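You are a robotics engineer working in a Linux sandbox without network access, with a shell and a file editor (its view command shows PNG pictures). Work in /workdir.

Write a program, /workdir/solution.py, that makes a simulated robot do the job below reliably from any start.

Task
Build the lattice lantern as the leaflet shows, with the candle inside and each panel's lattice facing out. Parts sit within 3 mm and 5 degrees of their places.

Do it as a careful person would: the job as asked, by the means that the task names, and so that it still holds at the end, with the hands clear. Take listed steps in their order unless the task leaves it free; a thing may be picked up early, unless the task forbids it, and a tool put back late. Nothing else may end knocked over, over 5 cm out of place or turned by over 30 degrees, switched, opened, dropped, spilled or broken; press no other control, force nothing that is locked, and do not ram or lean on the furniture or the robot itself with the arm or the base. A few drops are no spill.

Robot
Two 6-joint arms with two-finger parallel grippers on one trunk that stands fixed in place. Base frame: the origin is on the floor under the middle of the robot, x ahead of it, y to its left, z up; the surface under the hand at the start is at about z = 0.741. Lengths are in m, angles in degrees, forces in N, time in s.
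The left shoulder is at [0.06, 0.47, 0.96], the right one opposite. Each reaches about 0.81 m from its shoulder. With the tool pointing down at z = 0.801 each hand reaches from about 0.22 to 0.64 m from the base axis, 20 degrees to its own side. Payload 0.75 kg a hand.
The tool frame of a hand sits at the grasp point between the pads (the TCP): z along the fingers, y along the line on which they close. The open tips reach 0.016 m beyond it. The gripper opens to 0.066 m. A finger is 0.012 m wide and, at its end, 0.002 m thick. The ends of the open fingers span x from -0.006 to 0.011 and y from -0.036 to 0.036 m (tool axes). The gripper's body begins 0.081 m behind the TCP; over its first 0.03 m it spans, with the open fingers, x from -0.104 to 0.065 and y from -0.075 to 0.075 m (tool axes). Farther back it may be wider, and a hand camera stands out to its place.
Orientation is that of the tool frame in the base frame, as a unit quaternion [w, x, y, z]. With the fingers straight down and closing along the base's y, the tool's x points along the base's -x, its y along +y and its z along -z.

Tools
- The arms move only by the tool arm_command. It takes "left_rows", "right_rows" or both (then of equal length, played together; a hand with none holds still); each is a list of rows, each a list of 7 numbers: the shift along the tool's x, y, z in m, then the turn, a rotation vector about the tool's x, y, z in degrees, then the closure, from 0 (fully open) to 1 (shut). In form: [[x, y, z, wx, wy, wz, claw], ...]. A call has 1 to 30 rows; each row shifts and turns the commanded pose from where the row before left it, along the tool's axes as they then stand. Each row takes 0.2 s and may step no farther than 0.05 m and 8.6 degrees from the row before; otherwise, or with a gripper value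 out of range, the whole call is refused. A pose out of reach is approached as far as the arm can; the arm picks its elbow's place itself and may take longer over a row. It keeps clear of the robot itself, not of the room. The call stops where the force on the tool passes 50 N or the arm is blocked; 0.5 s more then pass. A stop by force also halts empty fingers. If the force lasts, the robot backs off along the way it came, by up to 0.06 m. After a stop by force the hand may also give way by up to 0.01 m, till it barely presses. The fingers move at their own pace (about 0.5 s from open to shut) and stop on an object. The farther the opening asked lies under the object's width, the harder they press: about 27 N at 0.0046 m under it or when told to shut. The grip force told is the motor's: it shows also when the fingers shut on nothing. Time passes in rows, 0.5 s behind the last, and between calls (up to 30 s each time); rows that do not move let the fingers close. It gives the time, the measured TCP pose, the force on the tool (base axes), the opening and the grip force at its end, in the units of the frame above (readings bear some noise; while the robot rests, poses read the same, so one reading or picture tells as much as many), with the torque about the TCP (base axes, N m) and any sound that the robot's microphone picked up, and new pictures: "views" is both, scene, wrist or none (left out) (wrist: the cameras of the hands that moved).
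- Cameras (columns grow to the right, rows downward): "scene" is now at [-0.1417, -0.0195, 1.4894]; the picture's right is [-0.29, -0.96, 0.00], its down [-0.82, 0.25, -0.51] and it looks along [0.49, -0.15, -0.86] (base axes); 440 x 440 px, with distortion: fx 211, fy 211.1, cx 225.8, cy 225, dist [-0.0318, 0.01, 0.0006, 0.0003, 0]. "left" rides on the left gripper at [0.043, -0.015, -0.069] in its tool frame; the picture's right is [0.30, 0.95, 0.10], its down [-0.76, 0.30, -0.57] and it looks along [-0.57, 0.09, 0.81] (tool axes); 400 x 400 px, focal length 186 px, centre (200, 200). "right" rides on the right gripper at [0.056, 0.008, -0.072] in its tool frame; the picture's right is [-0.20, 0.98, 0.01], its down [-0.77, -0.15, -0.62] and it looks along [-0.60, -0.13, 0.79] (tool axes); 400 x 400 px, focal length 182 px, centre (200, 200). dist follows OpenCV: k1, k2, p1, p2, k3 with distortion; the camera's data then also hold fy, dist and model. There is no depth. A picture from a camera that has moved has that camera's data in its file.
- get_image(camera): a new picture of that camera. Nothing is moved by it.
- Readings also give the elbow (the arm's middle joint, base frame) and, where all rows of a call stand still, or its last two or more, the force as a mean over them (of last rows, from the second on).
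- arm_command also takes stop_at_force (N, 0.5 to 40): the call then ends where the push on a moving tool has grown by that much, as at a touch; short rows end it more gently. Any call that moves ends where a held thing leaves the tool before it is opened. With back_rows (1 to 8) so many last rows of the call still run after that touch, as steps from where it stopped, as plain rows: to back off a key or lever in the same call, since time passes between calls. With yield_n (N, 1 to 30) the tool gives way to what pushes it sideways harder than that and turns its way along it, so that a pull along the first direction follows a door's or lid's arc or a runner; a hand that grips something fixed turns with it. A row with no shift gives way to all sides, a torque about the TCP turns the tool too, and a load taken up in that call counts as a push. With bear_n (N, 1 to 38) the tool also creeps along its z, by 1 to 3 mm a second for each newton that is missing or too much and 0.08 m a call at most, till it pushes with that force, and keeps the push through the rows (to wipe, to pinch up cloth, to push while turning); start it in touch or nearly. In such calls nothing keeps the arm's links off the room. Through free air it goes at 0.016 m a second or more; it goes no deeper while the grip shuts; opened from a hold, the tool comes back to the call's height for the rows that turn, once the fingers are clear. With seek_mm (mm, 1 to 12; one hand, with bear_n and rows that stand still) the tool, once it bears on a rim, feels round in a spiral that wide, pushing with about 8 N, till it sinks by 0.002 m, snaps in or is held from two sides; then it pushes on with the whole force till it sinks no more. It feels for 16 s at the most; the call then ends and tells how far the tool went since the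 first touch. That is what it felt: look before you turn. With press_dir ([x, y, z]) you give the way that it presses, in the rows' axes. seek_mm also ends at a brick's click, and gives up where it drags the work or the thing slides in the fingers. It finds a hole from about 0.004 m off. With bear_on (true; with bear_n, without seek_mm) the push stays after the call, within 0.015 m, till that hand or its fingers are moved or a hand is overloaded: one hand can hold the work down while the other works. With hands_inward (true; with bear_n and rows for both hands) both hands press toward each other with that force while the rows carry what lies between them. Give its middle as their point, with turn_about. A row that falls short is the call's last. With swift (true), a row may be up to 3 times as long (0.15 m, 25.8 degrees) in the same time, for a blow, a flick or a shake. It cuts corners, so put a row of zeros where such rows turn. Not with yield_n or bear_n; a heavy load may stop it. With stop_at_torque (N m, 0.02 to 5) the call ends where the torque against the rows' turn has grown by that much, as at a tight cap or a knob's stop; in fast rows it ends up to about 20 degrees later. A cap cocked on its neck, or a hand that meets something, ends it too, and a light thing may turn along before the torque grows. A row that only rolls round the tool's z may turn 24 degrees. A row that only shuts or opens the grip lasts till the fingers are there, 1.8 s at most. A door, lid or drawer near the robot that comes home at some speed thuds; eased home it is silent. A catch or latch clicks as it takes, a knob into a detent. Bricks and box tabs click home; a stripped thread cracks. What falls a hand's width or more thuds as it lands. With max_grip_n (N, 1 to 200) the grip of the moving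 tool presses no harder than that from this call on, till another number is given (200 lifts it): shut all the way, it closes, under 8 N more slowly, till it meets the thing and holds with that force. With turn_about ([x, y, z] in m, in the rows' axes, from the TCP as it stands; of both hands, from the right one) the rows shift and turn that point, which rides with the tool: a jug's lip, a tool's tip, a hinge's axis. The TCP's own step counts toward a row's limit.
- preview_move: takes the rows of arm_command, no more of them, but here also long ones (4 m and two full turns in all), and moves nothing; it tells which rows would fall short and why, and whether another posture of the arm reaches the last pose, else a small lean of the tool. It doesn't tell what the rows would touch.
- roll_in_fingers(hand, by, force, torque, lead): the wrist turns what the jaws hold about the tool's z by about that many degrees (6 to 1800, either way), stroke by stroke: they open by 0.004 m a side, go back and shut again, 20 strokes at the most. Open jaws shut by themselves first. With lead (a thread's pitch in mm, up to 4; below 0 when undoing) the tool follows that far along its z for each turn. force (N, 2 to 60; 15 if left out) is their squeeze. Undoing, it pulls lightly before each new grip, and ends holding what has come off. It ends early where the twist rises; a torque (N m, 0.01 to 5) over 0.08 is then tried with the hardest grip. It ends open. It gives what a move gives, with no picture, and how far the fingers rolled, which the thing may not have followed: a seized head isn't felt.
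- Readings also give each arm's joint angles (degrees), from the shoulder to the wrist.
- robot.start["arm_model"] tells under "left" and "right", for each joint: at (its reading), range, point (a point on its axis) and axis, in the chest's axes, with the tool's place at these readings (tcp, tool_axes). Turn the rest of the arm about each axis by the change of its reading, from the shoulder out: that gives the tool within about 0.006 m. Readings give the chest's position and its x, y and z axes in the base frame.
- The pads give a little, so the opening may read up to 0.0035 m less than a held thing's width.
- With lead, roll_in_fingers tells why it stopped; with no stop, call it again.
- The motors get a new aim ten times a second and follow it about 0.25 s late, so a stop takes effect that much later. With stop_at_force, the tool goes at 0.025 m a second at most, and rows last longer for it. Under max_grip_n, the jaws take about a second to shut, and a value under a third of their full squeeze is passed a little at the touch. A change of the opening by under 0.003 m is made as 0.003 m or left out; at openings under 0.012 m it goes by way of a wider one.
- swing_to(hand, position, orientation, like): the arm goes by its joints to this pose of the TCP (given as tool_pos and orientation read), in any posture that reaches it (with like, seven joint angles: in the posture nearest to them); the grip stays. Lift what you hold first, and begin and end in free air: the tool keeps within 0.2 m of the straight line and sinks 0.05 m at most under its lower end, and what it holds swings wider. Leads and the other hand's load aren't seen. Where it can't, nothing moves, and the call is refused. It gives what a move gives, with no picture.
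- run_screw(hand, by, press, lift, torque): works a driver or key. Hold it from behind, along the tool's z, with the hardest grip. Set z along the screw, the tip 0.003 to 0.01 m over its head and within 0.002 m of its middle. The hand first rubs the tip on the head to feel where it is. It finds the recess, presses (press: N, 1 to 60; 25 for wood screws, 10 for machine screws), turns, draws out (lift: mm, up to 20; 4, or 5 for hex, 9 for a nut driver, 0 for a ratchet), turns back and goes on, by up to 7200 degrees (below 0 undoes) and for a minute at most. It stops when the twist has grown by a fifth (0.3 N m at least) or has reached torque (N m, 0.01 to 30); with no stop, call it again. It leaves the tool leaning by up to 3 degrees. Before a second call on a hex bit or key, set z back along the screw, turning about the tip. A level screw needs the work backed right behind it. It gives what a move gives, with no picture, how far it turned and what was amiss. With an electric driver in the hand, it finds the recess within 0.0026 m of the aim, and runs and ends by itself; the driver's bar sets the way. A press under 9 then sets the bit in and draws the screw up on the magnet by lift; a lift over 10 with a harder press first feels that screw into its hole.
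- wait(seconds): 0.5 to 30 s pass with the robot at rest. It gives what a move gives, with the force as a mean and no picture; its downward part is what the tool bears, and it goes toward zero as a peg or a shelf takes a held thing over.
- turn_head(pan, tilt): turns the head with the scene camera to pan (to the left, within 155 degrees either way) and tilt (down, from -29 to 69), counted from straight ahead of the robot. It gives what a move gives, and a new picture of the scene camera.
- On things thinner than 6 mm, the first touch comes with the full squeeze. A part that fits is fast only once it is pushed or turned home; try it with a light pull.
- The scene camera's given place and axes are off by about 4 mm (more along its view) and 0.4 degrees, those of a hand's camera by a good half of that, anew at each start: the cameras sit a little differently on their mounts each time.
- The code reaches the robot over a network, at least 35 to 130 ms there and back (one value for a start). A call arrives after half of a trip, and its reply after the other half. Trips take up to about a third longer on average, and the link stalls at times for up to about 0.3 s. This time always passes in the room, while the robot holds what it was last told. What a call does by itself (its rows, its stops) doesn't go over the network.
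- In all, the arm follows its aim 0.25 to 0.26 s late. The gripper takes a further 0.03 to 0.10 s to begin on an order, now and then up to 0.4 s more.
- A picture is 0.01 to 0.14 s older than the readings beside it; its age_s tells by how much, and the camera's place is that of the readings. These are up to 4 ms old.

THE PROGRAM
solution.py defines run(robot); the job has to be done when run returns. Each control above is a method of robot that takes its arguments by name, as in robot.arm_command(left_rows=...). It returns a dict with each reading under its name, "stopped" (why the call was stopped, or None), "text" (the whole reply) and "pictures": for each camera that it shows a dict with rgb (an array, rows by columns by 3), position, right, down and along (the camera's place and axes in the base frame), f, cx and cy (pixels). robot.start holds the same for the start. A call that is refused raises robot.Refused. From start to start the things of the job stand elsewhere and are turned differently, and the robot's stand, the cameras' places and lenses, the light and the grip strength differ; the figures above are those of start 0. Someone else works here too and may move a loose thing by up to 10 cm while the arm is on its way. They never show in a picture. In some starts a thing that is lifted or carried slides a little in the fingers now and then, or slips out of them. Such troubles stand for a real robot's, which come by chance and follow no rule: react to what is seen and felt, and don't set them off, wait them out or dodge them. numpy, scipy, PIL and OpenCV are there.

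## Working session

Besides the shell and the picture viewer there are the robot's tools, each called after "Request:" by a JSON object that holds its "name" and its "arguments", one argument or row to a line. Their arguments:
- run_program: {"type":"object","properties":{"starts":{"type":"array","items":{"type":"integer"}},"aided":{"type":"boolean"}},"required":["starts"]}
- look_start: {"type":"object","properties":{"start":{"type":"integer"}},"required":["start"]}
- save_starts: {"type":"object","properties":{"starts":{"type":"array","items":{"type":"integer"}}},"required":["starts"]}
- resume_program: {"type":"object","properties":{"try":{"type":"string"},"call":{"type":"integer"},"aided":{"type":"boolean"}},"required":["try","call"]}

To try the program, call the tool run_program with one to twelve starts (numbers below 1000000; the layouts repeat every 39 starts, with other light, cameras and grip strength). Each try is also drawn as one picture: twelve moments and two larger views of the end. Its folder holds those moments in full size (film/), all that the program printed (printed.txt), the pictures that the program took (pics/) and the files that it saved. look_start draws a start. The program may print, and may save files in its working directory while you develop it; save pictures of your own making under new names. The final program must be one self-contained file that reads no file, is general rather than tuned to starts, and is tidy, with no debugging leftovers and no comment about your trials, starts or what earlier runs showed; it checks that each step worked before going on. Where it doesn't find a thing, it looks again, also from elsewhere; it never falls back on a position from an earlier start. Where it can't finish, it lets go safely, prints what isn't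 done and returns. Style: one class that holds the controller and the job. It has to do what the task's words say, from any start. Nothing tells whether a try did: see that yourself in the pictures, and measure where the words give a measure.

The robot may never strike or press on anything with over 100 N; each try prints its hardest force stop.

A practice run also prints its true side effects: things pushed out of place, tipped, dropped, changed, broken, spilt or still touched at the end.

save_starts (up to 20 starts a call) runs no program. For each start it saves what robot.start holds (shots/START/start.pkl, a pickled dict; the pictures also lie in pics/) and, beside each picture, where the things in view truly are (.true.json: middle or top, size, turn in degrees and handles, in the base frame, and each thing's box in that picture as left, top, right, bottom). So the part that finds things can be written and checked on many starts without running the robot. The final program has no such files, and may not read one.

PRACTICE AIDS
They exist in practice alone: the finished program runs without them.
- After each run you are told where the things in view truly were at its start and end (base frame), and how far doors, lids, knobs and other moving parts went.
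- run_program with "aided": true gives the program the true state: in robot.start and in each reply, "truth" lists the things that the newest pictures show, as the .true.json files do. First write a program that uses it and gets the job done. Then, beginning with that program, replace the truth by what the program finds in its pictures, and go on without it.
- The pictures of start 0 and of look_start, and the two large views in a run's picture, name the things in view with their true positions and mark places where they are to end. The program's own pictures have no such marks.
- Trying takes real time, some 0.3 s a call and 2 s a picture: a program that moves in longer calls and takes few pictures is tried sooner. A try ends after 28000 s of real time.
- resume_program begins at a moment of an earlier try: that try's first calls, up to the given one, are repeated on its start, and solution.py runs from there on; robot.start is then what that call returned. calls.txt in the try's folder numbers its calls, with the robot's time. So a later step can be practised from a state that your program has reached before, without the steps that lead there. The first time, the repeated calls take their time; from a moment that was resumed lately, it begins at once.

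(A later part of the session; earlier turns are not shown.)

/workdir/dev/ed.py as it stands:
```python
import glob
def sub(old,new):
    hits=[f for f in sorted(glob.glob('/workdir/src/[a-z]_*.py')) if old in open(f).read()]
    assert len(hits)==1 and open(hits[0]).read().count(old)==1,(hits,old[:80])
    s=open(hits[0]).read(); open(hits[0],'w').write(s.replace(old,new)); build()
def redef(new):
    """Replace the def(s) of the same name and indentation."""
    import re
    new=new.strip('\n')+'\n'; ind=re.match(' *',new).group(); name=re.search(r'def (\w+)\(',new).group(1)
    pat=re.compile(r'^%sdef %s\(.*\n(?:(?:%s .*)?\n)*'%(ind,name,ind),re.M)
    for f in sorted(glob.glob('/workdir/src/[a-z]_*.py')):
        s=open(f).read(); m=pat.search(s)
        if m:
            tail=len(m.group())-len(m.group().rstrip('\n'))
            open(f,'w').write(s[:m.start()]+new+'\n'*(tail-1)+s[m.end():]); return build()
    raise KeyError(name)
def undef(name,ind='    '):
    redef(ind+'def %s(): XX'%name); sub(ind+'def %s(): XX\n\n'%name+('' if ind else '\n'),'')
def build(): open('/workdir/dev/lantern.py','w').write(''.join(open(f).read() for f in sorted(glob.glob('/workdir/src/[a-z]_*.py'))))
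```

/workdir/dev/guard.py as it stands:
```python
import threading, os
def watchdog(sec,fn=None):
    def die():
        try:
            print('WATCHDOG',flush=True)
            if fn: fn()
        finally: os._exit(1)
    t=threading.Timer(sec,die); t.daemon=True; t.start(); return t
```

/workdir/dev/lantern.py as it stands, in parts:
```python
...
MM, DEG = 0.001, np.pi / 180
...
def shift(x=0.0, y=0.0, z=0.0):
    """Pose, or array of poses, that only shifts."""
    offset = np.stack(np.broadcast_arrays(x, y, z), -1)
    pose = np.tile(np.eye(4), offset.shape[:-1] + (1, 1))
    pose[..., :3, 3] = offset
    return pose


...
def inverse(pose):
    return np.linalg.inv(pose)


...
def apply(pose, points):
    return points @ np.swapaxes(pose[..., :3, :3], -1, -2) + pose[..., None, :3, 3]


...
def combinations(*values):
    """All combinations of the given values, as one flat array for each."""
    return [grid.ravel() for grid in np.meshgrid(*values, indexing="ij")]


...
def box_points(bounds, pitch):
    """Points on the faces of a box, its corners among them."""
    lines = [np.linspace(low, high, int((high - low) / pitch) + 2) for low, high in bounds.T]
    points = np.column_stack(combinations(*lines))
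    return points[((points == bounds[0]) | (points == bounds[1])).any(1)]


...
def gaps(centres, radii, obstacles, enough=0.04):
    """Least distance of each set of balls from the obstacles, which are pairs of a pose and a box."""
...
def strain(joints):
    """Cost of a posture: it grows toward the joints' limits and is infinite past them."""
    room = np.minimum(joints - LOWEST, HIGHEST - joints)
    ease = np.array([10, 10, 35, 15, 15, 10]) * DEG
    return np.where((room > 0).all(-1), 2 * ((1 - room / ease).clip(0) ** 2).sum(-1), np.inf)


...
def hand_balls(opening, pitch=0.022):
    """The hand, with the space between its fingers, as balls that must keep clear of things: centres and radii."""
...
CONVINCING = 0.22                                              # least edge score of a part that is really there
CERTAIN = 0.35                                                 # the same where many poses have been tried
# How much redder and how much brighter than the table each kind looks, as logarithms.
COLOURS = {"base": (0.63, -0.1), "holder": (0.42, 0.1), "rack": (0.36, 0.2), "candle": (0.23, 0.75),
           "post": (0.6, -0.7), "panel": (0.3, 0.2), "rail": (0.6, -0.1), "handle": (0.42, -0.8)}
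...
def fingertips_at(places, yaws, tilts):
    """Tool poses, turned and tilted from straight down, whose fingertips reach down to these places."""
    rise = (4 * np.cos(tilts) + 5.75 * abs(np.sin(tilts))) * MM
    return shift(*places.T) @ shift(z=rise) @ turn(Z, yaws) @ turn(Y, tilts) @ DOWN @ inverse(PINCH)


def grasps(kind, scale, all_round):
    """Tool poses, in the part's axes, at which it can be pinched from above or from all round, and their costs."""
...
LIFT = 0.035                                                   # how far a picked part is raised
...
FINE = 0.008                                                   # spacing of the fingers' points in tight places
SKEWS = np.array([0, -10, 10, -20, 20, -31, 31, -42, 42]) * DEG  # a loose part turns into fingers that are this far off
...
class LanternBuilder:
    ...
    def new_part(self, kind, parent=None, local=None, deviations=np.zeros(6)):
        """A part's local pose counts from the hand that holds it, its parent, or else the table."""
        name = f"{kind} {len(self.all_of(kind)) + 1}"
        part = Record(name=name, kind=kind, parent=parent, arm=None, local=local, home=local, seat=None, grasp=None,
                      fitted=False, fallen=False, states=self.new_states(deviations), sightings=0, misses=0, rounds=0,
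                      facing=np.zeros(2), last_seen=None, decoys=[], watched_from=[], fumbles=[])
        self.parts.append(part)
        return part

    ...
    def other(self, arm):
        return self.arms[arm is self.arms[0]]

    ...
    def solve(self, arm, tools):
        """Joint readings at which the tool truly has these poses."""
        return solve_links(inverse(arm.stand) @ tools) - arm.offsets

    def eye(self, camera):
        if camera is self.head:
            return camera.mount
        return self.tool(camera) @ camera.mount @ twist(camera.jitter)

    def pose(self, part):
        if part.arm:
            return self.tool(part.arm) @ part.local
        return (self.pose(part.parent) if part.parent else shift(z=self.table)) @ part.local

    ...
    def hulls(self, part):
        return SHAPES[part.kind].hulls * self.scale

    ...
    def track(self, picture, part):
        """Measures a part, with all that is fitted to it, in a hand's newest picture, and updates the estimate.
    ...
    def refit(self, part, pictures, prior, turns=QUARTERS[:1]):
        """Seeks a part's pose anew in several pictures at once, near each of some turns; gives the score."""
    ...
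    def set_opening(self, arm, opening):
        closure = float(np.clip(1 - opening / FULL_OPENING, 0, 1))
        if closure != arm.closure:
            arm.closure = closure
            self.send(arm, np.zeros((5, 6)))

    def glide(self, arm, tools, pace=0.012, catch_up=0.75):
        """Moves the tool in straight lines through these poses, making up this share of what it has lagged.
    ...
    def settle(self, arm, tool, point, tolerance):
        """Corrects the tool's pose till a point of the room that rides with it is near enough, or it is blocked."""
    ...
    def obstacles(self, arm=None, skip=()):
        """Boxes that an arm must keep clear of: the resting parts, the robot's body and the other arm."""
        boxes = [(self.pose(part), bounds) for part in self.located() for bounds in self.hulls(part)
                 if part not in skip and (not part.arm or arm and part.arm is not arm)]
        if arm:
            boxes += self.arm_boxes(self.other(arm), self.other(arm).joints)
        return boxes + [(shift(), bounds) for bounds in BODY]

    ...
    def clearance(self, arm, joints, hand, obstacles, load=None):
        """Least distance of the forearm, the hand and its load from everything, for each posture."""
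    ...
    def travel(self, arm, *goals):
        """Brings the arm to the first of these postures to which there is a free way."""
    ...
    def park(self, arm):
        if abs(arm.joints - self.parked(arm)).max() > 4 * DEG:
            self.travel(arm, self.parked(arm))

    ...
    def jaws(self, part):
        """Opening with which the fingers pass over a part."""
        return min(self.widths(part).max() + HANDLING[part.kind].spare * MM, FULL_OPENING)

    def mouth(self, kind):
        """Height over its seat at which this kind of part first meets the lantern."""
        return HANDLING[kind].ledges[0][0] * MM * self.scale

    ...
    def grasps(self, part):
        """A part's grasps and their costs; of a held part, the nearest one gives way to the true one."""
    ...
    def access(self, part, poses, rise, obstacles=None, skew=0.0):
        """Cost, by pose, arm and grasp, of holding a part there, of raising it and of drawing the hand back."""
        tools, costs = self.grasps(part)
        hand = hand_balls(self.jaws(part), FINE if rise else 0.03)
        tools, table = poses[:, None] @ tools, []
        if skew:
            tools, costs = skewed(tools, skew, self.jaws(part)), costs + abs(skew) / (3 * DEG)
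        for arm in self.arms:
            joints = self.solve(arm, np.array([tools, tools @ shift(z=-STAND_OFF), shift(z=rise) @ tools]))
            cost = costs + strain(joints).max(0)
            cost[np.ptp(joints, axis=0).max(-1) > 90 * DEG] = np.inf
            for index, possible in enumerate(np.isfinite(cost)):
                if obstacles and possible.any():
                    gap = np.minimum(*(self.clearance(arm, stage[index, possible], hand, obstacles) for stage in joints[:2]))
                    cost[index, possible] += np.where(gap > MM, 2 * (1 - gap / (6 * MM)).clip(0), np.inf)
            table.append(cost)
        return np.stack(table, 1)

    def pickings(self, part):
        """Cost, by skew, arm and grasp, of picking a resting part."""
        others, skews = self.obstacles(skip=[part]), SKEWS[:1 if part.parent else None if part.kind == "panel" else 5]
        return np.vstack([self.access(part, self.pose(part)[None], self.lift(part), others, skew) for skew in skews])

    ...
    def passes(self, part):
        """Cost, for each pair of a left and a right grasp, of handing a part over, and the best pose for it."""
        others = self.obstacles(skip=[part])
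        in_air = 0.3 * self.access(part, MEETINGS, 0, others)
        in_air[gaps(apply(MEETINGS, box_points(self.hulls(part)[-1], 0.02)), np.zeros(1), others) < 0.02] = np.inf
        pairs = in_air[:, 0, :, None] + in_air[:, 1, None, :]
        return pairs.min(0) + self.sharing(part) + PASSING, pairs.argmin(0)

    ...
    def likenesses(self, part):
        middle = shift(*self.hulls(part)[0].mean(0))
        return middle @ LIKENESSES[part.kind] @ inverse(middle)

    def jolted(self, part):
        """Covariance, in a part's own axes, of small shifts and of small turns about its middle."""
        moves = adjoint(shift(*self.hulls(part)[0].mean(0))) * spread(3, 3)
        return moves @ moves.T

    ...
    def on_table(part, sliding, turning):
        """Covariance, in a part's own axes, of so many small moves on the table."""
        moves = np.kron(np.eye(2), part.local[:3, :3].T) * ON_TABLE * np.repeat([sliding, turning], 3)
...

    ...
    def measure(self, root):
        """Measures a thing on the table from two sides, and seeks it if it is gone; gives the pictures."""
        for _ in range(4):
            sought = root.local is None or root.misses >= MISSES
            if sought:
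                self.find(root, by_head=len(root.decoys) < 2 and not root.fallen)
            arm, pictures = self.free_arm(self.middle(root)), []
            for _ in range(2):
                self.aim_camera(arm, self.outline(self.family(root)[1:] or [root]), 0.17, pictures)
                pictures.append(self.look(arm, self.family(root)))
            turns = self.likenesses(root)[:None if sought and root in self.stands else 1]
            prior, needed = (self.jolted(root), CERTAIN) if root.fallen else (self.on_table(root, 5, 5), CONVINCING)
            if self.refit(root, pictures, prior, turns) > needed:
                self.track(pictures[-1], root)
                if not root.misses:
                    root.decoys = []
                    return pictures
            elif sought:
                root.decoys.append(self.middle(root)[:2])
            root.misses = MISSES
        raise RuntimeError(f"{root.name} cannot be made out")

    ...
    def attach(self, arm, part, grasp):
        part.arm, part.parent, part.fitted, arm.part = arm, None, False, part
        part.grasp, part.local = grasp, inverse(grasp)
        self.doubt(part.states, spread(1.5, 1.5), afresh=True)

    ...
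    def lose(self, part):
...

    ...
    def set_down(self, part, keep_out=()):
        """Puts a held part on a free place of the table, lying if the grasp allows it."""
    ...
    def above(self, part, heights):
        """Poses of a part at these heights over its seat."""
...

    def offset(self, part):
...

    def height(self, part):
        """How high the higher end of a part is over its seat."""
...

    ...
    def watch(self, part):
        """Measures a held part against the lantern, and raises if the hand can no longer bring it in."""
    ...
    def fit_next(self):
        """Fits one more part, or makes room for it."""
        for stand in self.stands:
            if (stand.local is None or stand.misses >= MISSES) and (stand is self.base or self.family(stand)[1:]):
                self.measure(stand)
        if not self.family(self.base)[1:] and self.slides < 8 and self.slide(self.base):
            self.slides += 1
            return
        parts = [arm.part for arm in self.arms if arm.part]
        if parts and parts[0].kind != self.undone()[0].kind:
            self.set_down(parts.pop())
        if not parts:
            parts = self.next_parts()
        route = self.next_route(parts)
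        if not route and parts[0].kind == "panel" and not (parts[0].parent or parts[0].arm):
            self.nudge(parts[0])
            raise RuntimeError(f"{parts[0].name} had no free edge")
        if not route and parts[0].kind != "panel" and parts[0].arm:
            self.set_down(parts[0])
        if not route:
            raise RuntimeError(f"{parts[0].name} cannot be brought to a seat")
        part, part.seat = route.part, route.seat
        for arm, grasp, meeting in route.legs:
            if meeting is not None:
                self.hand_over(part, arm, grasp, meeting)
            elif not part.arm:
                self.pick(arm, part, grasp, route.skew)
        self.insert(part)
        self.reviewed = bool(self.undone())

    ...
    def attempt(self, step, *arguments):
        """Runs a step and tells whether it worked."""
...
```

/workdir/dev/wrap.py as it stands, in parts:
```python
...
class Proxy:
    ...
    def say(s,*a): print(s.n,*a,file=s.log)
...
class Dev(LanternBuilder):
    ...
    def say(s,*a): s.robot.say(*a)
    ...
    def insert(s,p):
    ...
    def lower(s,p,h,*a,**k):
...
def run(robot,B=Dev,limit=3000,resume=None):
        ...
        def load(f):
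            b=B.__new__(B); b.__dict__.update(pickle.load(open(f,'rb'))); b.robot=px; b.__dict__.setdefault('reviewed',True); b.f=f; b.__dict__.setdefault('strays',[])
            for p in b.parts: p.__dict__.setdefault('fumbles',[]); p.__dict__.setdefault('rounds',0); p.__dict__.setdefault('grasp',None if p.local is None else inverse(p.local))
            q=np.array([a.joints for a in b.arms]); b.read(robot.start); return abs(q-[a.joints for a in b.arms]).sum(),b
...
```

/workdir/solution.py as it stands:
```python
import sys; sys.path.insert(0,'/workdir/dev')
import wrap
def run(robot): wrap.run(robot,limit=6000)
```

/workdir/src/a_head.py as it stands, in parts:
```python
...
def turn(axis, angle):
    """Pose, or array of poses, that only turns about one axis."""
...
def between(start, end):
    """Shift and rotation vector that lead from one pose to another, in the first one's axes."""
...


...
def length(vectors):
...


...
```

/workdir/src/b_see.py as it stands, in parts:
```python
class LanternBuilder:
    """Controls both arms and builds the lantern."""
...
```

```bash
cd /workdir; cp -r src src_v6; cd dev; cat > e19.py <<'E'
from ed import *
sub("""                      facing=np.zeros(2), last_seen=None,""","""                      cramped=0, facing=np.zeros(2), last_seen=None,""")
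sub("""CERTAIN = 0.35                                                 # the same where many poses have been tried
""","""CERTAIN = 0.35                                                 # the same where many poses have been tried
OBVIOUS = 0.45                                                 # a stand with this score needs no second check
""")
sub('''        """Cost, by pose, arm and grasp, of holding a part there, of raising it and of drawing the hand back."""
        tools, costs = self.grasps(part)
        hand = hand_balls(self.jaws(part), FINE if rise else 0.03)
''','''        """Cost, by pose, arm and grasp, of holding a part there, of raising it and of drawing the hand back.

        Each time that a part has proved too cramped, the hand's generous outline may come nearer to other things.
        """
        tools, costs = self.grasps(part)
        hand, least = hand_balls(self.jaws(part), FINE if rise else 0.03), max(1 - 3 * part.cramped, -5) * MM
''')
sub("np.where(gap > MM, 2 * (1 - gap / (6 * MM)).clip(0), np.inf)","np.where(gap > least, np.interp(gap / MM, [-5, 1, 6], [20, 1.7, 0]), np.inf)")
sub('''        others, skews = self.obstacles(skip=[part]), SKEWS[:1 if part.parent else None if part.kind == "panel" else 5]
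''','''        others = self.obstacles(skip=[part])
        skews = SKEWS[:1 if part.parent else None if part.kind == "panel" or part.cramped else 5]
''')
sub("part.grasp, part.local = grasp, inverse(grasp)","part.grasp, part.local, part.cramped = grasp, inverse(grasp), 0")
redef('''
    def nudge(self, part):
        """Drags a part that cannot be pinched where it lies, with the shut fingers on its top, to where it can."""
        start, middle, others, moves = part.local, self.middle(part), self.obstacles(skip=[part]), []
        core, up = self.hulls(part)[0] + [[2.5 * MM], [-2.5 * MM]], abs(start[Z, :3]).argmax()
        for way, distance in itertools.product(np.delete(np.eye(3), up, 0), (25, -25, 40, -40, 60, -60)):
            part.local = start @ shift(*way * distance * MM)
            if gaps(apply(self.pose(part), box_points(core, 3 * MM)), np.zeros(1), others) > -1.5 * MM:
                moves.append((self.pickings(part).min() + (distance / 30) ** 2, self.middle(part) - middle))
        part.local = start
        cost, move = min(moves, key=lambda item: item[0], default=(np.inf, np.zeros(3)))
        spot = middle + [0, 0, np.ptp(core[:, up]) / 2 - 0.5 * MM]
        yaws, tilts = combinations(np.arange(0, 360, 15) * DEG, np.arange(-48, 49, 12) * DEG)
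        strokes = np.array([fingertips_at(spot + share * move + [0, 0, rise], yaws, tilts)
                            for share, rise in ((0, LIFT), (0, FINE), (0, 0), (1, 0), (1, LIFT))])
        joints = np.array([self.solve(arm, strokes) for arm in self.arms])
        gap = np.min([[self.clearance(arm, stage, hand_balls(0, FINE), others) for stage in stages]
                      for arm, stages in zip(self.arms, joints)], 1)
        costs = np.where(gap > 0, cost + strain(joints).max(1) + abs(tilts), np.inf)
        if np.isinf(costs.min()):
            raise RuntimeError(f"{part.name} lies where it cannot be taken")
        hand, stroke = np.unravel_index(costs.argmin(), costs.shape)
        arm = self.arms[hand]
        self.park(self.other(arm))
        self.set_opening(arm, 0)
        self.travel(arm, joints[hand, 0, stroke])
        self.settle(arm, strokes[1, stroke], spot, MM)
        self.glide(arm, strokes[2:, stroke], 4 * MM, catch_up=0)
        self.lose(part)

    def make_room(self, part):
        """Eases matters for a part that has no route: a held one is put down, a loose one is at last dragged clear."""
        part.cramped += 1
        if part.arm and (part.kind != "panel" or part.cramped > 2):
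            self.set_down(part)
        elif not (part.arm or part.parent) and (part.kind == "panel" or part.cramped > 2):
            self.nudge(part)
''')
sub('''        if not route and parts[0].kind == "panel" and not (parts[0].parent or parts[0].arm):
            self.nudge(parts[0])
            raise RuntimeError(f"{parts[0].name} had no free edge")
        if not route and parts[0].kind != "panel" and parts[0].arm:
            self.set_down(parts[0])
        if not route:
''','''        if not route:
            self.make_room(parts[0])
''')
redef('''
    def make_room(self, part):
        """Eases matters for a part that has no route: a held one is put down, a loose one is at last dragged clear."""
        try:
            if part.arm and (part.kind != "panel" or part.cramped > 1):
                self.set_down(part)
            elif not (part.arm or part.parent) and (part.kind == "panel" or part.cramped > 1):
                self.nudge(part)
        finally:
            part.cramped += 1
''')
redef('''
    def make_room(self, part):
        """Eases matters for a part that has no route: it is put down or dragged clear, or else counts as cramped."""
        if part.arm:
            moved = (part.kind != "panel" or part.cramped > 1) and self.attempt(self.set_down, part)
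        else:
            moved = not part.parent and (part.kind == "panel" or part.cramped > 1) and self.attempt(self.nudge, part)
        part.cramped = 0 if moved else part.cramped + 1
''')
sub('''            turns = self.likenesses(root)[:None if sought and root in self.stands else 1]
            prior, needed = (self.jolted(root), CERTAIN) if root.fallen else (self.on_table(root, 5, 5), CONVINCING)
            if self.refit(root, pictures, prior, turns) > needed:
                self.track(pictures[-1], root)
                if not root.misses:
                    root.decoys = []
                    return pictures
''','''            prior, needed = (self.jolted(root), CERTAIN) if root.fallen else (self.on_table(root, 5, 5), CONVINCING)
            if sought and root in self.stands:
                self.refit(root, pictures, prior, self.likenesses(root))
            if (score := self.refit(root, pictures, prior)) > needed:
                self.track(pictures[-1], root)
                if not root.misses or root in self.stands and score > OBVIOUS:
                    root.decoys, root.misses = [], 0
                    return pictures
''')
E
python e19.py; sed -i "s/p.__dict__.setdefault('rounds',0);/p.__dict__.setdefault('rounds',0); p.__dict__.setdefault('cramped',0);/" wrap.py; grep -n "def make_room" -A12 lantern.py; timeout 280 python fake.py 7; cat sol_rub.py
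```

```text
1711:    def make_room(self, part):
1712-        """Eases matters for a part that has no route: it is put down or dragged clear, or else counts as cramped."""
1713-        if part.arm:
1714-            moved = (part.kind != "panel" or part.cramped > 1) and self.attempt(self.set_down, part)
1715-        else:
1716-            moved = not part.parent and (part.kind == "panel" or part.cramped > 1) and self.attempt(self.nudge, part)
1717-        part.cramped = 0 if moved else part.cramped + 1
1718-
1719-    def slide(self, stand):
1720-        """Slides the base or the rack to a better place, or clears the way for that; tells whether there is one."""
1721-        move = self.better_place(stand)
1722-        if move and move.arm.part:
1723-            self.set_down(move.arm.part)
300 28.413073189
import sys; sys.path.insert(0,'/workdir/dev')
import wrap,lantern
from wrap import *
class B(wrap.Dev):
    def pass_ledge(self, part, ledge, aside):
        aims = self.above(part, ledge[[0, 0, -1]] + np.array([4, 1, -5.5]) * MM) @ shift(*aside)
        self.settle(part.arm, aims[0] @ inverse(part.local), aims[0, :3, 3], 0.8 * MM)
        self.glide(part.arm, aims[1:] @ inverse(part.local), 2 * MM)
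        landing = self.offset(part); self.pecks+=1; F=lambda:np.array(self.robot.last[part.arm.name+'_force'])
        self.say('      land',aside*1000,landing*U,F())
        if self.R and landing[Z] > ledge[-1] - ENTERED:
            t=np.linspace(0,np.pi,25); r=self.R*MM*np.sin(t)
            self.glide(part.arm, aims[-1] @ shift(r*np.cos(4*t),r*np.sin(4*t)) @ inverse(part.local), 2 * MM, catch_up=0)
            self.say('      rubbed',self.offset(part)*U,F())
        if self.offset(part)[Z] < ledge[-1] - ENTERED:
            self.watch(part)
            if self.offset(part)[Z] < ledge[-1] - ENTERED:
                return None
        self.lower(part, ledge[0] + 7 * MM, catch_up=0)
        self.watch(part)
        return landing[:2]
    def sink(s,p):
        res={}
        for R in [0,3,5.5]*5:
            s.R=R; P=s.pose(s.base); s.say('TRY',R); ok=s.attempt(super().sink,p); d=between(P,s.pose(s.base))*U
            res.setdefault(R,[]).append('%d%s(%.1f)'%(s.pecks,''if ok else'!',length(d[:2])))
            s.lower(p,s.mouth(p.kind)+.012,catch_up=0); s.watch(p); s.lower(p,s.mouth(p.kind)+.007); s.watch(p)
        for R in res: print(R,*res[R])
        s.all_done()
    def all_done(s):
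        lantern.PATIENCE=0; raise RuntimeError("end")
def run(robot): wrap.run(robot,B,limit=6000,resume=[('022_start22',1234),('018_start5',767),('018_start18',655),('018_start18',744),('018_start30',726)])
```

```bash
cd /workdir/dev; cat > sol_res.py <<'E'
import sys; sys.path.insert(0,'/workdir/dev')
import wrap
def run(robot): wrap.run(robot,limit=6000,resume=[('032_start87',644),('032_start54',231),('032_start53',654)])
E
cp sol_res.py ../solution.py
```

```text
(no output)
```

Request:
{"name": "resume_program", "arguments": {
  "try": "032_start87",
  "call": 644
}}

```text
start 87: the program ran to its end; ended at 1962 s after 153 calls; force stops 0; side effects: none; picture: runs/033_start87/film.png
truly, at the start (base frame, m): lantern base middle [0.514, 0.143, 0.752], turned -85.0 degrees; grooved post middle [0.487, 0.352, 0.824], turned 94.0 degrees; grooved post middle [0.556, 0.357, 0.824], turned -87.0 degrees; grooved post middle [0.493, 0.283, 0.824], turned -78.0 degrees; grooved post middle [0.562, 0.288, 0.824], turned 18.0 degrees; lattice panel middle [0.404, -0.14, 0.805], turned 96.0 degrees; lattice panel middle [0.459, -0.134, 0.805], turned -85.0 degrees; lattice panel middle [0.514, -0.129, 0.805], turned 96.0 degrees; lattice panel middle [0.57, -0.124, 0.805], turned 96.0 degrees; battery candle middle [0.346, 0.196, 0.76], turned 162.0 degrees; top rail middle [0.319, 0.311, 0.748], turned -63.0 degrees; top rail middle [0.345, 0.043, 0.748], turned -116.0 degrees; dark handle bar middle [0.557, -0.031, 0.752], turned -8.0 degrees; post holder middle [0.525, 0.32, 0.755], turned -86.0 degrees; panel holder middle [0.487, -0.132, 0.755], turned -84.0 degrees; leaflet middle [0.778, 0.19, 0.866], turned -91.0 degrees
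truly, at the end (base frame, m): lantern base middle [0.373, 0.008, 0.752], turned -88.0 degrees; grooved post middle [0.426, -0.041, 0.818], turned 93.0 degrees; grooved post middle [0.319, 0.057, 0.818], turned -88.0 degrees; grooved post middle [0.422, 0.062, 0.818], turned -178.0 degrees; grooved post middle [0.323, -0.046, 0.818], turned 2.0 degrees; lattice panel middle [0.322, 0.005, 0.817], turned -88.0 degrees; lattice panel middle [0.371, 0.06, 0.817], turned -177.0 degrees; lattice panel middle [0.375, -0.043, 0.817], turned 3.0 degrees; lattice panel middle [0.425, 0.009, 0.817], turned 92.0 degrees; top rail middle [0.424, 0.01, 0.879], turned 92.0 degrees; top rail middle [0.321, 0.006, 0.879], turned 92.0 degrees; dark handle bar middle [0.373, 0.008, 0.887], turned 3.0 degrees; candleholder middle [0.476, -0.505, 0.763], turned -50.0 degrees; post holder middle [0.523, 0.32, 0.755], turned -86.0 degrees; display tray left wall middle [0.499, -0.568, 0.743], turned to -0.0 degrees (shut 90.0, open 0.0); candleholder middle [0.585, -0.479, 0.763], turned -103.0 degrees
truly, parts that move: display tray left wall turns from 90 (shut) to 0 (open) degrees: -0 at the start, -0 to -0 on the way, -0 at the end
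/workdir/runs/032_start87/st/step644.pkl 0.0011
657 Trouble: handle 1 cannot be brought to a seat
751 Trouble: handle 1 does not go into its seat
fitted 12
```

```bash
cd /workdir/runs; cut -c1-130 033_start87/log.txt | sed 's/confirm base 1//' | grep -v "rub \[\|peck"; head -3 033_start87/calls.txt; tail -2 033_start87/calls.txt; cat ../dev/vw.py
```

```text
644 === step handle cpu=1 s=0.9882 z=0.7408
649   detect handle 1 scene 0.05 [250.3  94.1]
652   detect handle 1 left 0.13 [558.1 -39.2]
657   refit handle 1 0.48 [-0.9  0.4  0.   0.   0.  -0.1]
657 PRINT Trouble: handle 1 cannot be brought to a seat
657 === step handle cpu=2 s=0.9881 z=0.7406
661   refit handle 1 0.49 [ 0.4 -0.   0.   0.   0.   0.4]
662  pick handle 1 left tilt 24 [ 0.   0.  13.9] skew 31
666    confirm handle 1 0.49 [557.  -39.3] 5.3
671   closed w=10.6 [-5.3  4.4 -6.  31.6 -0.5 -0.3]
672  insert handle 1 left [  0.    0.  134.4]
676   refit handle 1 0.42 [ 1.6  0.4 -0.4 -0.   3.9  0.6]
676     0.47 [373.9   9.4] 92.9 now [-0.3  0.  34.2 -0.6  3.3  1.2]
677       low  16.9 [ 0.4 -1.1 18.3 -0.2 -0.  -0.2]
679   refit handle 1 0.39 [ 0.3  0.1 -0.5  0.   0.3 -0. ]
679     0.48 [373.9   9.4] 92.9 now [ 0.4 -1.1 18.1 -0.2  0.1 -0.5]
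682       land [ 2.2 -1.2  4.  -0.3 -0.7  0. ]
688   refit handle 1 0.41 [ 0.6 -0.1 -0.2 -0.  -1.3 -0.2]
688     0.49 [374.    9.2] 93.0 now [ 0.6 -1.  14.   0.1 -1.3 -0.5]
690       land [ 1.4  0.1  5.4 -0.3 -0.2  0.1]
696   refit handle 1 0.39 [-1.   0.3 -0.1 -0.   2.   0.1]
696     0.48 [373.9   9.1] 93.0 now [-0.   0.4 18.1  0.1  2.2  0.2]
698       land [ 0.6 -1.6  6.2 -0.8 -0.2  0.1]
704   refit handle 1 0.41 [-0.2 -0.1 -0.3  0.   2.   0.1]
704     0.47 [373.9   9.1] 93.0 now [-0.3  0.  17.  -0.1  1.7  0.5]
707       land [ 3.9 -1.3  5.8 -0.6 -0.5 -0.4]
713   refit handle 1 0.39 [-0.5  0.2 -0.6 -0.   1.2 -0.1]
713     0.46 [373.8   9. ] 92.9 now [ 0.2  0.  14.3  0.3  1.2 -0.1]
716       land [-0.5 -1.   5.6 -0.3 -0.6 -0.2]
722   refit handle 1 0.37 [ 0.4 -0.4  0.  -0.  -2.7 -0.1]
722     0.48 [374.    8.9] 92.9 now [ 0.2 -0.1 15.5  0.4 -2.7 -0.5]
725       land [ 2.6 -1.7  4.1 -0.5 -0.4  0.2]
729    missed right base 1:1
730   refit handle 1 0.39 [ 0.3  0.1  2.   0.  -1.7  0.2]
730     0.42 [375.4   7.5] 92.9 now [-0.2 -0.5  3.4  0.  -2.2  0.1]
733   refit handle 1 0.43 [-0.6 -0.2 -1.3  0.   2.   0.3]
733     0.45 [374.2   8.9] 92.9 now [-1.9 -0.3 15.8  0.3  2.3  0.1]
735       land [ 1.4 -0.6  5.2 -0.4 -0.8  0. ]
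741   refit handle 1 0.40 [-0.9  0.4 -0.5 -0.   1.9  0. ]
741     0.46 [373.9   9. ] 93.1 now [-0.5 -0.6 16.1 -0.   2.   0.1]
744       land [-0.2 -1.5  6.8 -0.5 -0.8  0.2]
750   refit handle 1 0.39 [ 0.2 -0.1  0.   0.  -2.3 -0. ]
750     0.47 [374.2   8.9] 92.9 now [ 0.7 -0.3 17.2  0.2 -2.5 -0.1]
750   PECKS handle 8 8
751       low  27.9 [ 0.2 -0.8 30.8 -0.3  0.  -0.1]
751 PRINT Trouble: handle 1 does not go into its seat
757   refit base 1 0.51 [ 0.  -0.2  0.   0.   0.  -0.1]
757 === step handle cpu=9 s=0.9882 z=0.7398
757  insert handle 1 left [  0.    0.  134.4]
764   refit handle 1 0.43 [-0.4  0.2 -0.1 -0.  -0.4  0.2]
764     0.48 [374.2   9.1] 92.9 now [-3.8  1.  18.3  0.2  1.1  0. ]
765       low  16.9 [-1.7  0.9 13.9  0.5  0.6  0.3]
766    missed right post 3:1
767   refit handle 1 0.41 [ 0.1 -0.   0.2  0.   0.3  0.3]
767     0.46 [374.2   9.1] 92.9 now [-1.5  1.  13.9  0.5  0.7  0.6]
769       land [ 1.3 -2.4  4.3 -0.3 -0.8 -0.2]
775   refit handle 1 0.41 [ 0.5  0.4  0.4 -0.  -1.1  0.2]
775     0.48 [374.3   9. ] 92.9 now [-0.3 -0.  16.3  0.5 -1.9 -0.2]
778       land [ 0.6  0.3  4.7 -0.  -0.7 -0.2]
782    missed right post 3:1
783   refit handle 1 0.46 [ 0.  -0.2  0.2  0.  -0.1  0. ]
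783     0.46 [374.9   7.8] 92.3 now [ 0.3  0.3  1.9 -0.1 -0.5  0.3]
784       low  -1.5 [ 1.6 -1.4  1.9 -0.4 -0.3  0.1]
785       low  -3.5 [ 2.6 -1.3  1.5 -0.5 -0.6  0.1]
785   PECKS handle 2 2
789  check handle 1
789   refit handle 1 0.47 [-0.1  0.7  0.6  2.1 -0.1 -0.1]
789  placed handle 1
796   refit base 1 0.46 [-0.4  0.1  0.   0.   0.  -0.1]
797 END fitted 12 cpu 12
1 1.1 s swing_to
2 2.9 s swing_to
3 3.0 s get_image
796 1955.8 s get_image
797 1961.5 s arm_command
from rl import *
import sys
view(sys.argv[1],[int(a) for a in sys.argv[3:] if a!='raw'],float(sys.argv[2]),raw='raw' in sys.argv)
```

```bash
cd /workdir/dev; python vw.py 033_start87 1.6 729 730 raw; cp ../v/a.png ../v/b.png; python vw.py 032_start56 1.6 660 639 raw
```

```text
(no output)
```

View /workdir/v/b.png

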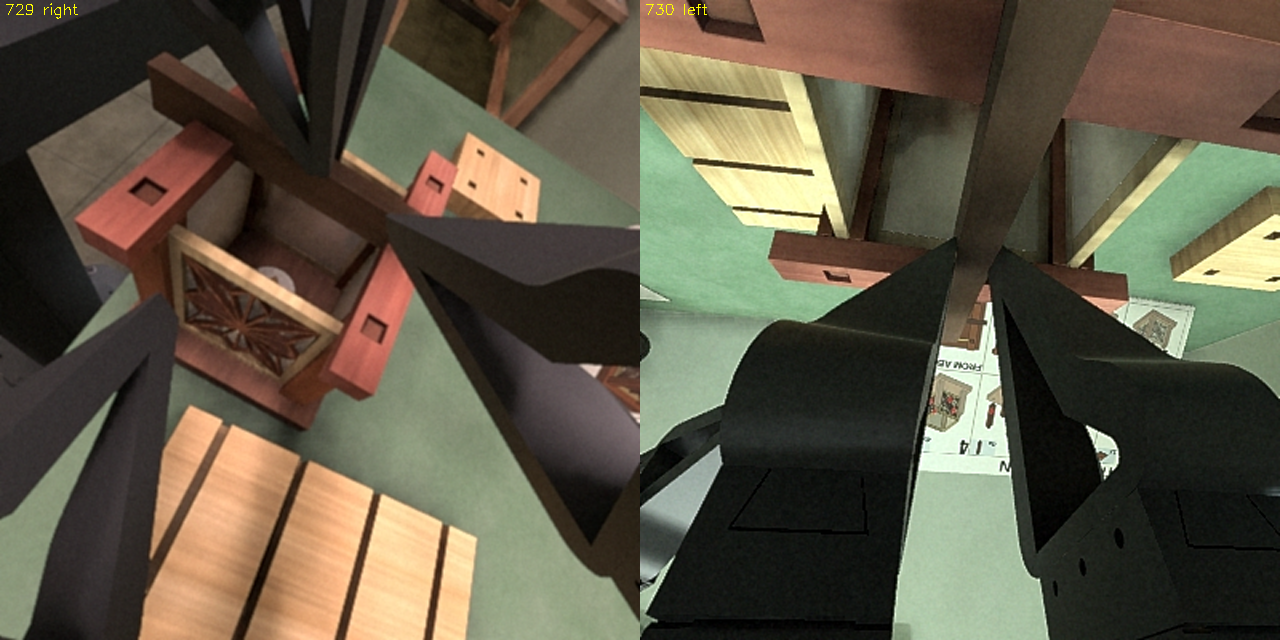

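View /workdir/v/a.png

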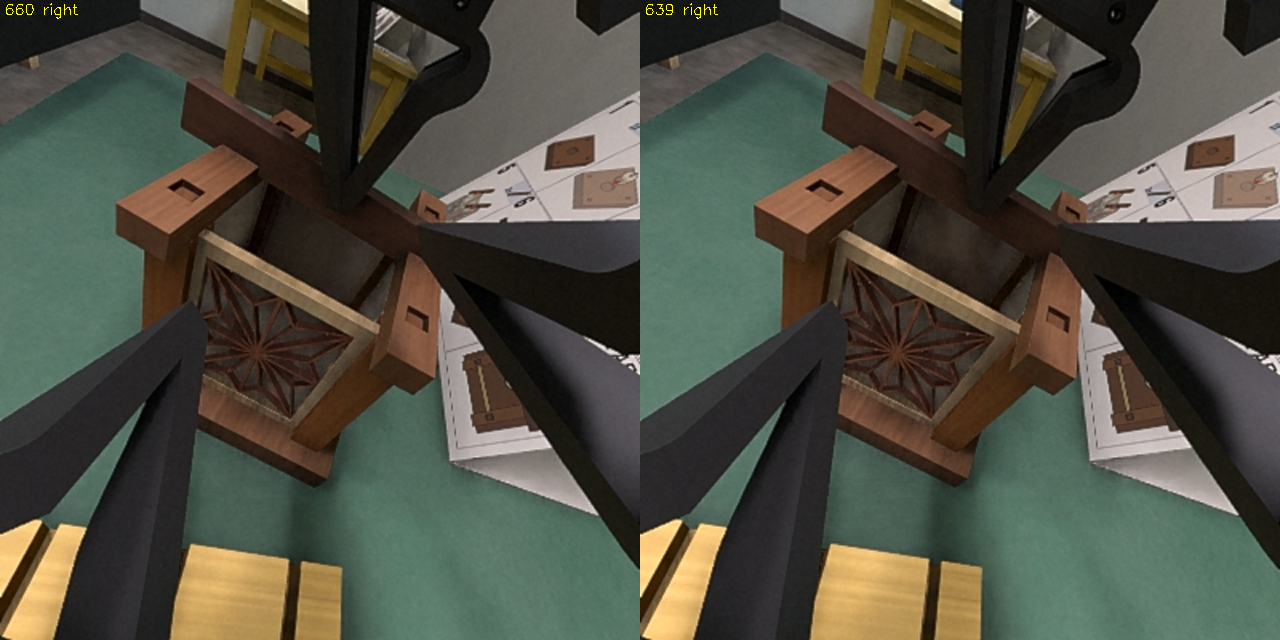

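```bash
cd /workdir/dev; cat > sol_rub.py <<'E'
import sys; sys.path.insert(0,'/workdir/dev')
import wrap,lantern
from wrap import *
t=np.linspace(0,np.pi,25); e=np.sin(t)
def sp(ax,ay,yaw=0,z=0): return shift(ax*MM*e*np.cos(4*t),ay*MM*e*np.sin(4*t),-z*MM*e)@turn(Z,yaw*DEG*e*np.sin(9*t))
V={'plain':sp(5,5),'yaw':sp(5,5,2.5),'longx':sp(12,3),'longy':sp(3,10),'push':sp(5,5,0,6)}
class B(wrap.Dev):
    def sink(s,p):
        res={}; ledge=np.array([10,5])*MM*s.scale; F=lambda:np.array(s.robot.last[p.arm.name+'_force'])
        for k in list(V)*9:
            P=s.pose(s.base)
            aims = s.above(p, ledge[[0, 0, -1]] + np.array([4, 1, -5.5]) * MM)
            s.settle(p.arm, aims[0] @ inverse(p.local), aims[0, :3, 3], 0.8 * MM); f0=F()
            LanternBuilder.glide(s,p.arm, aims[1:] @ inverse(p.local), 2 * MM); land=s.offset(p)*U; f1=F()
            LanternBuilder.glide(s,p.arm, aims[-1] @ V[k] @ inverse(p.local), 2 * MM, catch_up=0); f2=F()
            s.watch(p); o=s.offset(p)*U; r='I' if s.height(p)<.0034 else 'h' if abs(o[4])>1.2 else '-'
            s.say('TRY',k,r,land,o,f1-f0,f2-f0)
            s.lower(p,s.mouth(p.kind)+.008,catch_up=0); s.watch(p); d=between(P,s.pose(s.base))*U
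            res.setdefault(k,[]).append(('(%s)' if land[2]<2.5 else '%s')%r+'%.0f'%length(d[:2]))
        for k in res: print(k,*res[k])
        lantern.PATIENCE=0; raise RuntimeError("end")
def run(robot): wrap.run(robot,B,limit=6000,resume=[('032_start87',644),('032_start56',578),('032_start53',654)])
E
cp sol_rub.py ../solution.py
```

```text
(no output)
```

Request:
{"name": "resume_program", "arguments": {
  "try": "032_start87",
  "call": 644
}}

```text
start 87: the program ran to its end; ended at 3072 s after 577 calls; force stops 0; side effects: none; picture: runs/034_start87/film.png
truly, at the start (base frame, m): lantern base middle [0.514, 0.143, 0.752], turned -85.0 degrees; grooved post middle [0.487, 0.352, 0.824], turned 94.0 degrees; grooved post middle [0.556, 0.357, 0.824], turned -87.0 degrees; grooved post middle [0.493, 0.283, 0.824], turned -78.0 degrees; grooved post middle [0.562, 0.288, 0.824], turned 18.0 degrees; lattice panel middle [0.404, -0.14, 0.805], turned 96.0 degrees; lattice panel middle [0.459, -0.134, 0.805], turned -85.0 degrees; lattice panel middle [0.514, -0.129, 0.805], turned 96.0 degrees; lattice panel middle [0.57, -0.124, 0.805], turned 96.0 degrees; battery candle middle [0.346, 0.196, 0.76], turned 162.0 degrees; top rail middle [0.319, 0.311, 0.748], turned -63.0 degrees; top rail middle [0.345, 0.043, 0.748], turned -116.0 degrees; dark handle bar middle [0.557, -0.031, 0.752], turned -8.0 degrees; post holder middle [0.525, 0.32, 0.755], turned -86.0 degrees; panel holder middle [0.487, -0.132, 0.755], turned -84.0 degrees; leaflet middle [0.778, 0.19, 0.866], turned -91.0 degrees
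truly, at the end (base frame, m): lantern base middle [0.382, 0.002, 0.752], turned -93.0 degrees; grooved post middle [0.431, -0.053, 0.818], turned 87.0 degrees; grooved post middle [0.334, 0.056, 0.818], turned -94.0 degrees; grooved post middle [0.437, 0.05, 0.818], turned 177.0 degrees; grooved post middle [0.328, -0.047, 0.818], turned -3.0 degrees; lattice panel middle [0.331, 0.004, 0.817], turned -94.0 degrees; lattice panel middle [0.386, 0.053, 0.817], turned 177.0 degrees; lattice panel middle [0.379, -0.05, 0.817], turned -3.0 degrees; lattice panel middle [0.433, -0.002, 0.817], turned 87.0 degrees; top rail middle [0.433, -0.002, 0.879], turned 87.0 degrees; top rail middle [0.331, 0.005, 0.879], turned 87.0 degrees; dark handle bar middle [0.391, 0.167, 0.752], turned -1.0 degrees; candleholder middle [0.476, -0.505, 0.763], turned -50.0 degrees; post holder middle [0.523, 0.32, 0.755], turned -86.0 degrees; display tray left wall middle [0.499, -0.568, 0.743], turned to -0.0 degrees (shut 90.0, open 0.0); candleholder middle [0.585, -0.479, 0.763], turned -103.0 degrees
truly, parts that move: display tray left wall turns from 90 (shut) to 0 (open) degrees: -0 at the start, -0 to -0 on the way, -0 at the end
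/workdir/runs/032_start87/st/step644.pkl 0.0013
657 Trouble: handle 1 cannot be brought to a seat
plain I0 -0 -0 h0 I0 -0 h0 -1 h0
yaw -0 -0 -0 -1 I1 I1 -1 I1 (I)1
longx -0 -1 -1 -1 -2 -0 -1 -0 -2
longy I0 -2 I1 -1 I0 I1 -2 -0 I0
push h0 -0 -0 -0 h1 h0 h0 -1 -0
1213 Trouble: end
1221 Not fitted: handle 1
fitted 11
```

```bash
cd /workdir/runs; grep TRY 034_start87/log.txt | sed 's/ TRY//; s/  */ /g'
```

```text
687 plain I [ 1.4 -2.1 6.1 -0.4 -0.5 -0.1] [ 0.4 -0.9 1.7 -0. 1.4 -0.2] [-3.8 10.8 6.8] [-0.4 1. 1.3]
699 yaw - [ 0.9 -1.2 4.8 -0.2 -0.6 0.2] [ 1.1 -1.5 4.3 -0.2 -0.7 -0.4] [-5.5 12.8 6.5] [-0.9 -0.2 1.9]
713 longx - [ 2.8 0.2 9.2 -0.6 -0.5 0. ] [ 0.6 -0.9 5.7 -0.7 1.1 -0.8] [-1.3 0.9 6.4] [ 3.8 -8.2 0.2]
726 longy I [ 0.9 -1.6 5.7 -0.4 -0.4 0. ] [-0.1 0.3 0.9 -0.5 0.9 0.3] [ 2. -3.3 11. ] [ 5.2 -12.2 4.2]
738 push h [ 1.3 -1.8 5.6 -0.3 -0.2 0. ] [-0.3 -0.2 4.7 -0.4 1.6 0.6] [ 4.5 -14.5 9.7] [ 9.9 -21.5 1. ]
751 plain - [ 1.6 -2.2 5.4 -0.7 -0.6 -0. ] [ 0.3 -2.9 5.7 -0.5 0.9 -0.5] [ 5.2 -14.7 11.1] [ 7.8 -21.6 3.4]
763 yaw - [ 2.5 -2.4 8.7 -0.6 -0.9 -0.4] [-1. 0.1 4.6 -0.4 0.2 0.1] [-5.2 11.7 8.5] [-0.1 2.3 2.9]
774 longx - [ 2.3 -1.4 5.2 -0.3 -0.6 -0.1] [ 0.9 -1.3 4.4 -0.4 -0.6 -0.8] [-5.2 10.7 6.7] [-1.2 3.9 0.3]
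785 longy - [ 1.8 -1.9 5.7 -0.3 -0.4 -0.4] [ 2.1 0.3 4.4 -0.5 1.2 0.2] [-1.7 3.1 10. ] [ 2.7 -7.2 4.5]
796 push - [ 2.4 -1.2 6.5 -0.4 -0.5 -0.1] [ 0. 0.1 5.6 -0.7 1. 0.5] [-3. 10.1 7.9] [0.6 0.5 2.2]
807 plain - [ 0.8 -0.6 5.8 -0.2 -0.4 -0.3] [ 0.2 -0.8 5.3 -0.4 0.7 -0.3] [-3.8 9.7 8.6] [-0.3 2.3 3.4]
821 yaw - [ 1.6 -0.2 4.9 -0.3 -0.4 0.3] [ 1.1 -1.4 4.3 -0.4 -0.4 0.1] [-1. -1.2 4.4] [ 2.6 -10.1 -1. ]
833 longx - [ 1.6 -0.4 5.1 -0.3 -0.4 0.1] [ 0.4 -0.3 3.3 -0.3 -0.5 0.2] [0. 0.8 4.8] [ 3.6 -7.6 -1.3]
843 longy I [ 1.4 0. 4.9 -0.4 -0.5 0.4] [ 0.1 0.9 1.3 -0.3 -0.4 0.4] [-4.4 11.4 5.3] [-0.9 0.4 1.2]
856 push - [ 1.6 -2.4 6.7 -0.6 -0.4 0.1] [-0.5 -4.2 5. -0.4 1.1 -0.9] [ 3.6 -11.4 6.8] [ 7.9 -23. 0.8]
867 plain h [ 2. -0.2 6.6 -0.5 -0.6 -0.1] [ 0.1 -0.7 5.9 -0.8 1.5 -0.6] [-5.5 13.5 9.4] [-0.8 2.8 3. ]
879 yaw - [ 1.4 -0.8 4.8 -0.4 -0.2 0.4] [ 0.6 -1. 3.9 -0.2 -0.5 -0. ] [-3.9 10.5 7.8] [-0.3 0.5 1.3]
891 longx - [ 2.2 -0.6 4.7 -0.5 -0.5 0. ] [ 1.1 -0.8 4.4 -0.3 -0.1 0.3] [-5.5 10.1 6.2] [0.4 1.4 0.3]
902 longy - [ 1.7 -0.5 6.6 -0.5 -0.6 -0. ] [ 0.8 -0.2 4.8 -0.6 0.7 -0.3] [0.4 0.5 3.4] [ 3.5 -8.2 -2. ]
913 push - [ 1.8 -2.2 8.6 -0.6 -0.8 -0.3] [-0.3 -3.4 7.4 -0.6 -1. -0.8] [-4.6 10.8 9.1] [-0.1 0.8 2.3]
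924 plain I [ 2.1 -1.1 4.3 -0.5 -0.5 -0.1] [-1.1 0.6 2.7 -0.3 -0.7 0.3] [-2.8 9.6 7.3] [1.1 1.4 1.8]
935 yaw I [ 1.1 -0.3 4.4 -0.2 -0.3 -0. ] [0.6 0.2 1.4 0.3 0.3 1.2] [-3.1 9. 7.2] [ 0.3 -0.2 1.1]
947 longx - [ 2.5 -0.5 4. -0.4 -0.4 0.2] [ 0.9 -1. 4. -0.3 -0.4 -0.1] [-3.2 8.2 6.7] [ 0.5 5.8 -0.3]
958 longy I [ 1.7 -2.8 6.3 -0.5 -0.7 -0.1] [ 0.3 1.3 0.6 -0.1 1.4 0.9] [ 4.6 -10.5 10.2] [ 8.2 -19.4 0.4]
971 push h [ 3.1 -2. 7.4 -0.3 -0.8 -0. ] [ 0.3 -2.6 4.6 -0.6 1.5 0.1] [-1.4 6. 10.8] [ 2.5 -0.5 3.7]
982 plain - [ 0.5 -1.7 5.8 -0.2 -0.5 -0. ] [-0. -1.8 5.2 -0.5 1. 0.5] [ 2.8 -10. 7.3] [ 6.7 -16.8 0.4]
993 yaw I [ 1.7 0.1 4.5 -0.3 -0.4 0.4] [0.9 1.1 1.4 0.4 1. 2.2] [-3.8 9.1 6.6] [-2.8 7. 0.2]
1007 longx - [ 1.5 -0.5 5.1 -0.5 -0.4 0.3] [ 0.9 -0.4 4.1 -0.2 -0.2 0.4] [ 4.2 -11.7 4.2] [ 8.2 -21.4 -0.6]
1018 longy I [ 1.9 0.6 4.3 -0.4 -0.5 0.1] [-0.1 1.1 1.6 -0.3 -0.2 0.7] [-4.2 10.9 6.6] [-1.5 2.3 0.1]
1029 push h [ 1.8 0.3 5.8 -0.2 -0.5 0.1] [ 0.1 0.1 5.4 -0.4 1.8 0. ] [-0.6 -0.4 5.7] [ 2.6 -8.7 -1.5]
1039 plain h [ 1. -1. 7.5 -0.6 -0.7 -0. ] [ 0.8 -1. 5.8 -0.7 1.9 -0.1] [ 1.6 -5.1 6.7] [ 5.8 -15.4 1.3]
1051 yaw - [ 0.5 -1.5 6.4 -0.7 -0.4 -0.1] [ 1.1 0.7 5.2 -0.5 0.7 0.8] [ 2.4 -9.2 6.5] [ 7.3 -20.5 0.5]
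1063 longx - [ 2.1 -1.5 6.3 -0.3 -0.5 -0.1] [ 0.1 -1.6 5. -0.4 1. -0.6] [ 1.9 -7.6 5.8] [ 4.6 -16.4 -0.9]
1076 longy - [ 2.8 -0.5 8.8 -0.6 -0.7 0.1] [ 2.4 0.1 6.1 -0.5 -0.6 -0.4] [-3.4 9.9 8.6] [-0.5 -0.3 3. ]
1089 push h [ 1.1 -2.5 5.9 -0.5 -0.4 -0.3] [-0.3 -2.2 5.4 -0.1 1.4 -0.9] [ 3.9 -12.2 6.3] [ 6.8 -16.2 -2.4]
1102 plain - [ 0.4 -1. 5.7 -0.3 -0.6 -0.2] [-1.2 0.5 4.7 -0.5 0.6 0.7] [-2.7 3.9 11.7] [ 2.2 -7.4 4.2]
1113 yaw I [ 1. -0.9 6.9 -0.6 -0.6 0.2] [-0.1 1.7 0.8 -0.1 0.9 0.8] [-5.5 7.2 9.6] [ 0. -1.4 0. ]
1125 longx - [ 0.6 -1. 5.5 -0.3 -0.6 -0.3] [ 0.2 -0.4 5.3 -0.3 0.5 -0.7] [ 1.8 -5.6 7. ] [ 8.3 -20.6 0.3]
1138 longy - [ 1. -0.5 6.2 -0.3 -0.4 0. ] [ 2.6 0.8 4. -0.4 0.8 0.4] [ 0.4 -2.4 4.6] [ 2.9 -11.9 -2.6]
1150 push - [ 1.8 -0.1 4.2 -0.1 -0.7 -0.1] [ 0.1 0.7 3.6 -0.1 -1. -0.4] [ 0.7 -10.5 4.7] [ 5.1 -20.8 -1.7]
1160 plain h [ 1.6 -0.2 4.3 -0.2 -0.7 0. ] [ 0.1 -0.7 3.2 -0.2 -1.5 0.3] [-3. 9.1 6.9] [0.1 1.3 1.9]
1172 yaw I [ 0.3 1.7 1.2 -0.1 -0.1 -0. ] [-0.5 1.7 0.2 -0.3 1. 0.7] [-3.9 9.5 7.2] [-0.4 0.8 1.1]
1185 longx - [ 0.4 1.1 4.2 -0.1 -0.6 -0.3] [-0.1 1. 3.8 0. -0.6 -0.2] [-0.3 -0.5 9. ] [ 1.8 -9.3 3.7]
1197 longy I [ 0.9 -1.1 4.7 -0.6 -0.5 -0.2] [-0.5 1.5 1.3 -0.5 0.1 0.4] [-3.3 15.1 8.4] [ 0.1 -1. -0.1]
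1209 push - [ 0.5 -0.7 4.2 -0.3 -0.7 -0.2] [-0.3 0.3 3.2 -0.6 -1. -0.9] [-0.4 -2.2 3.4] [ 3.6 -8. -4.3]
```

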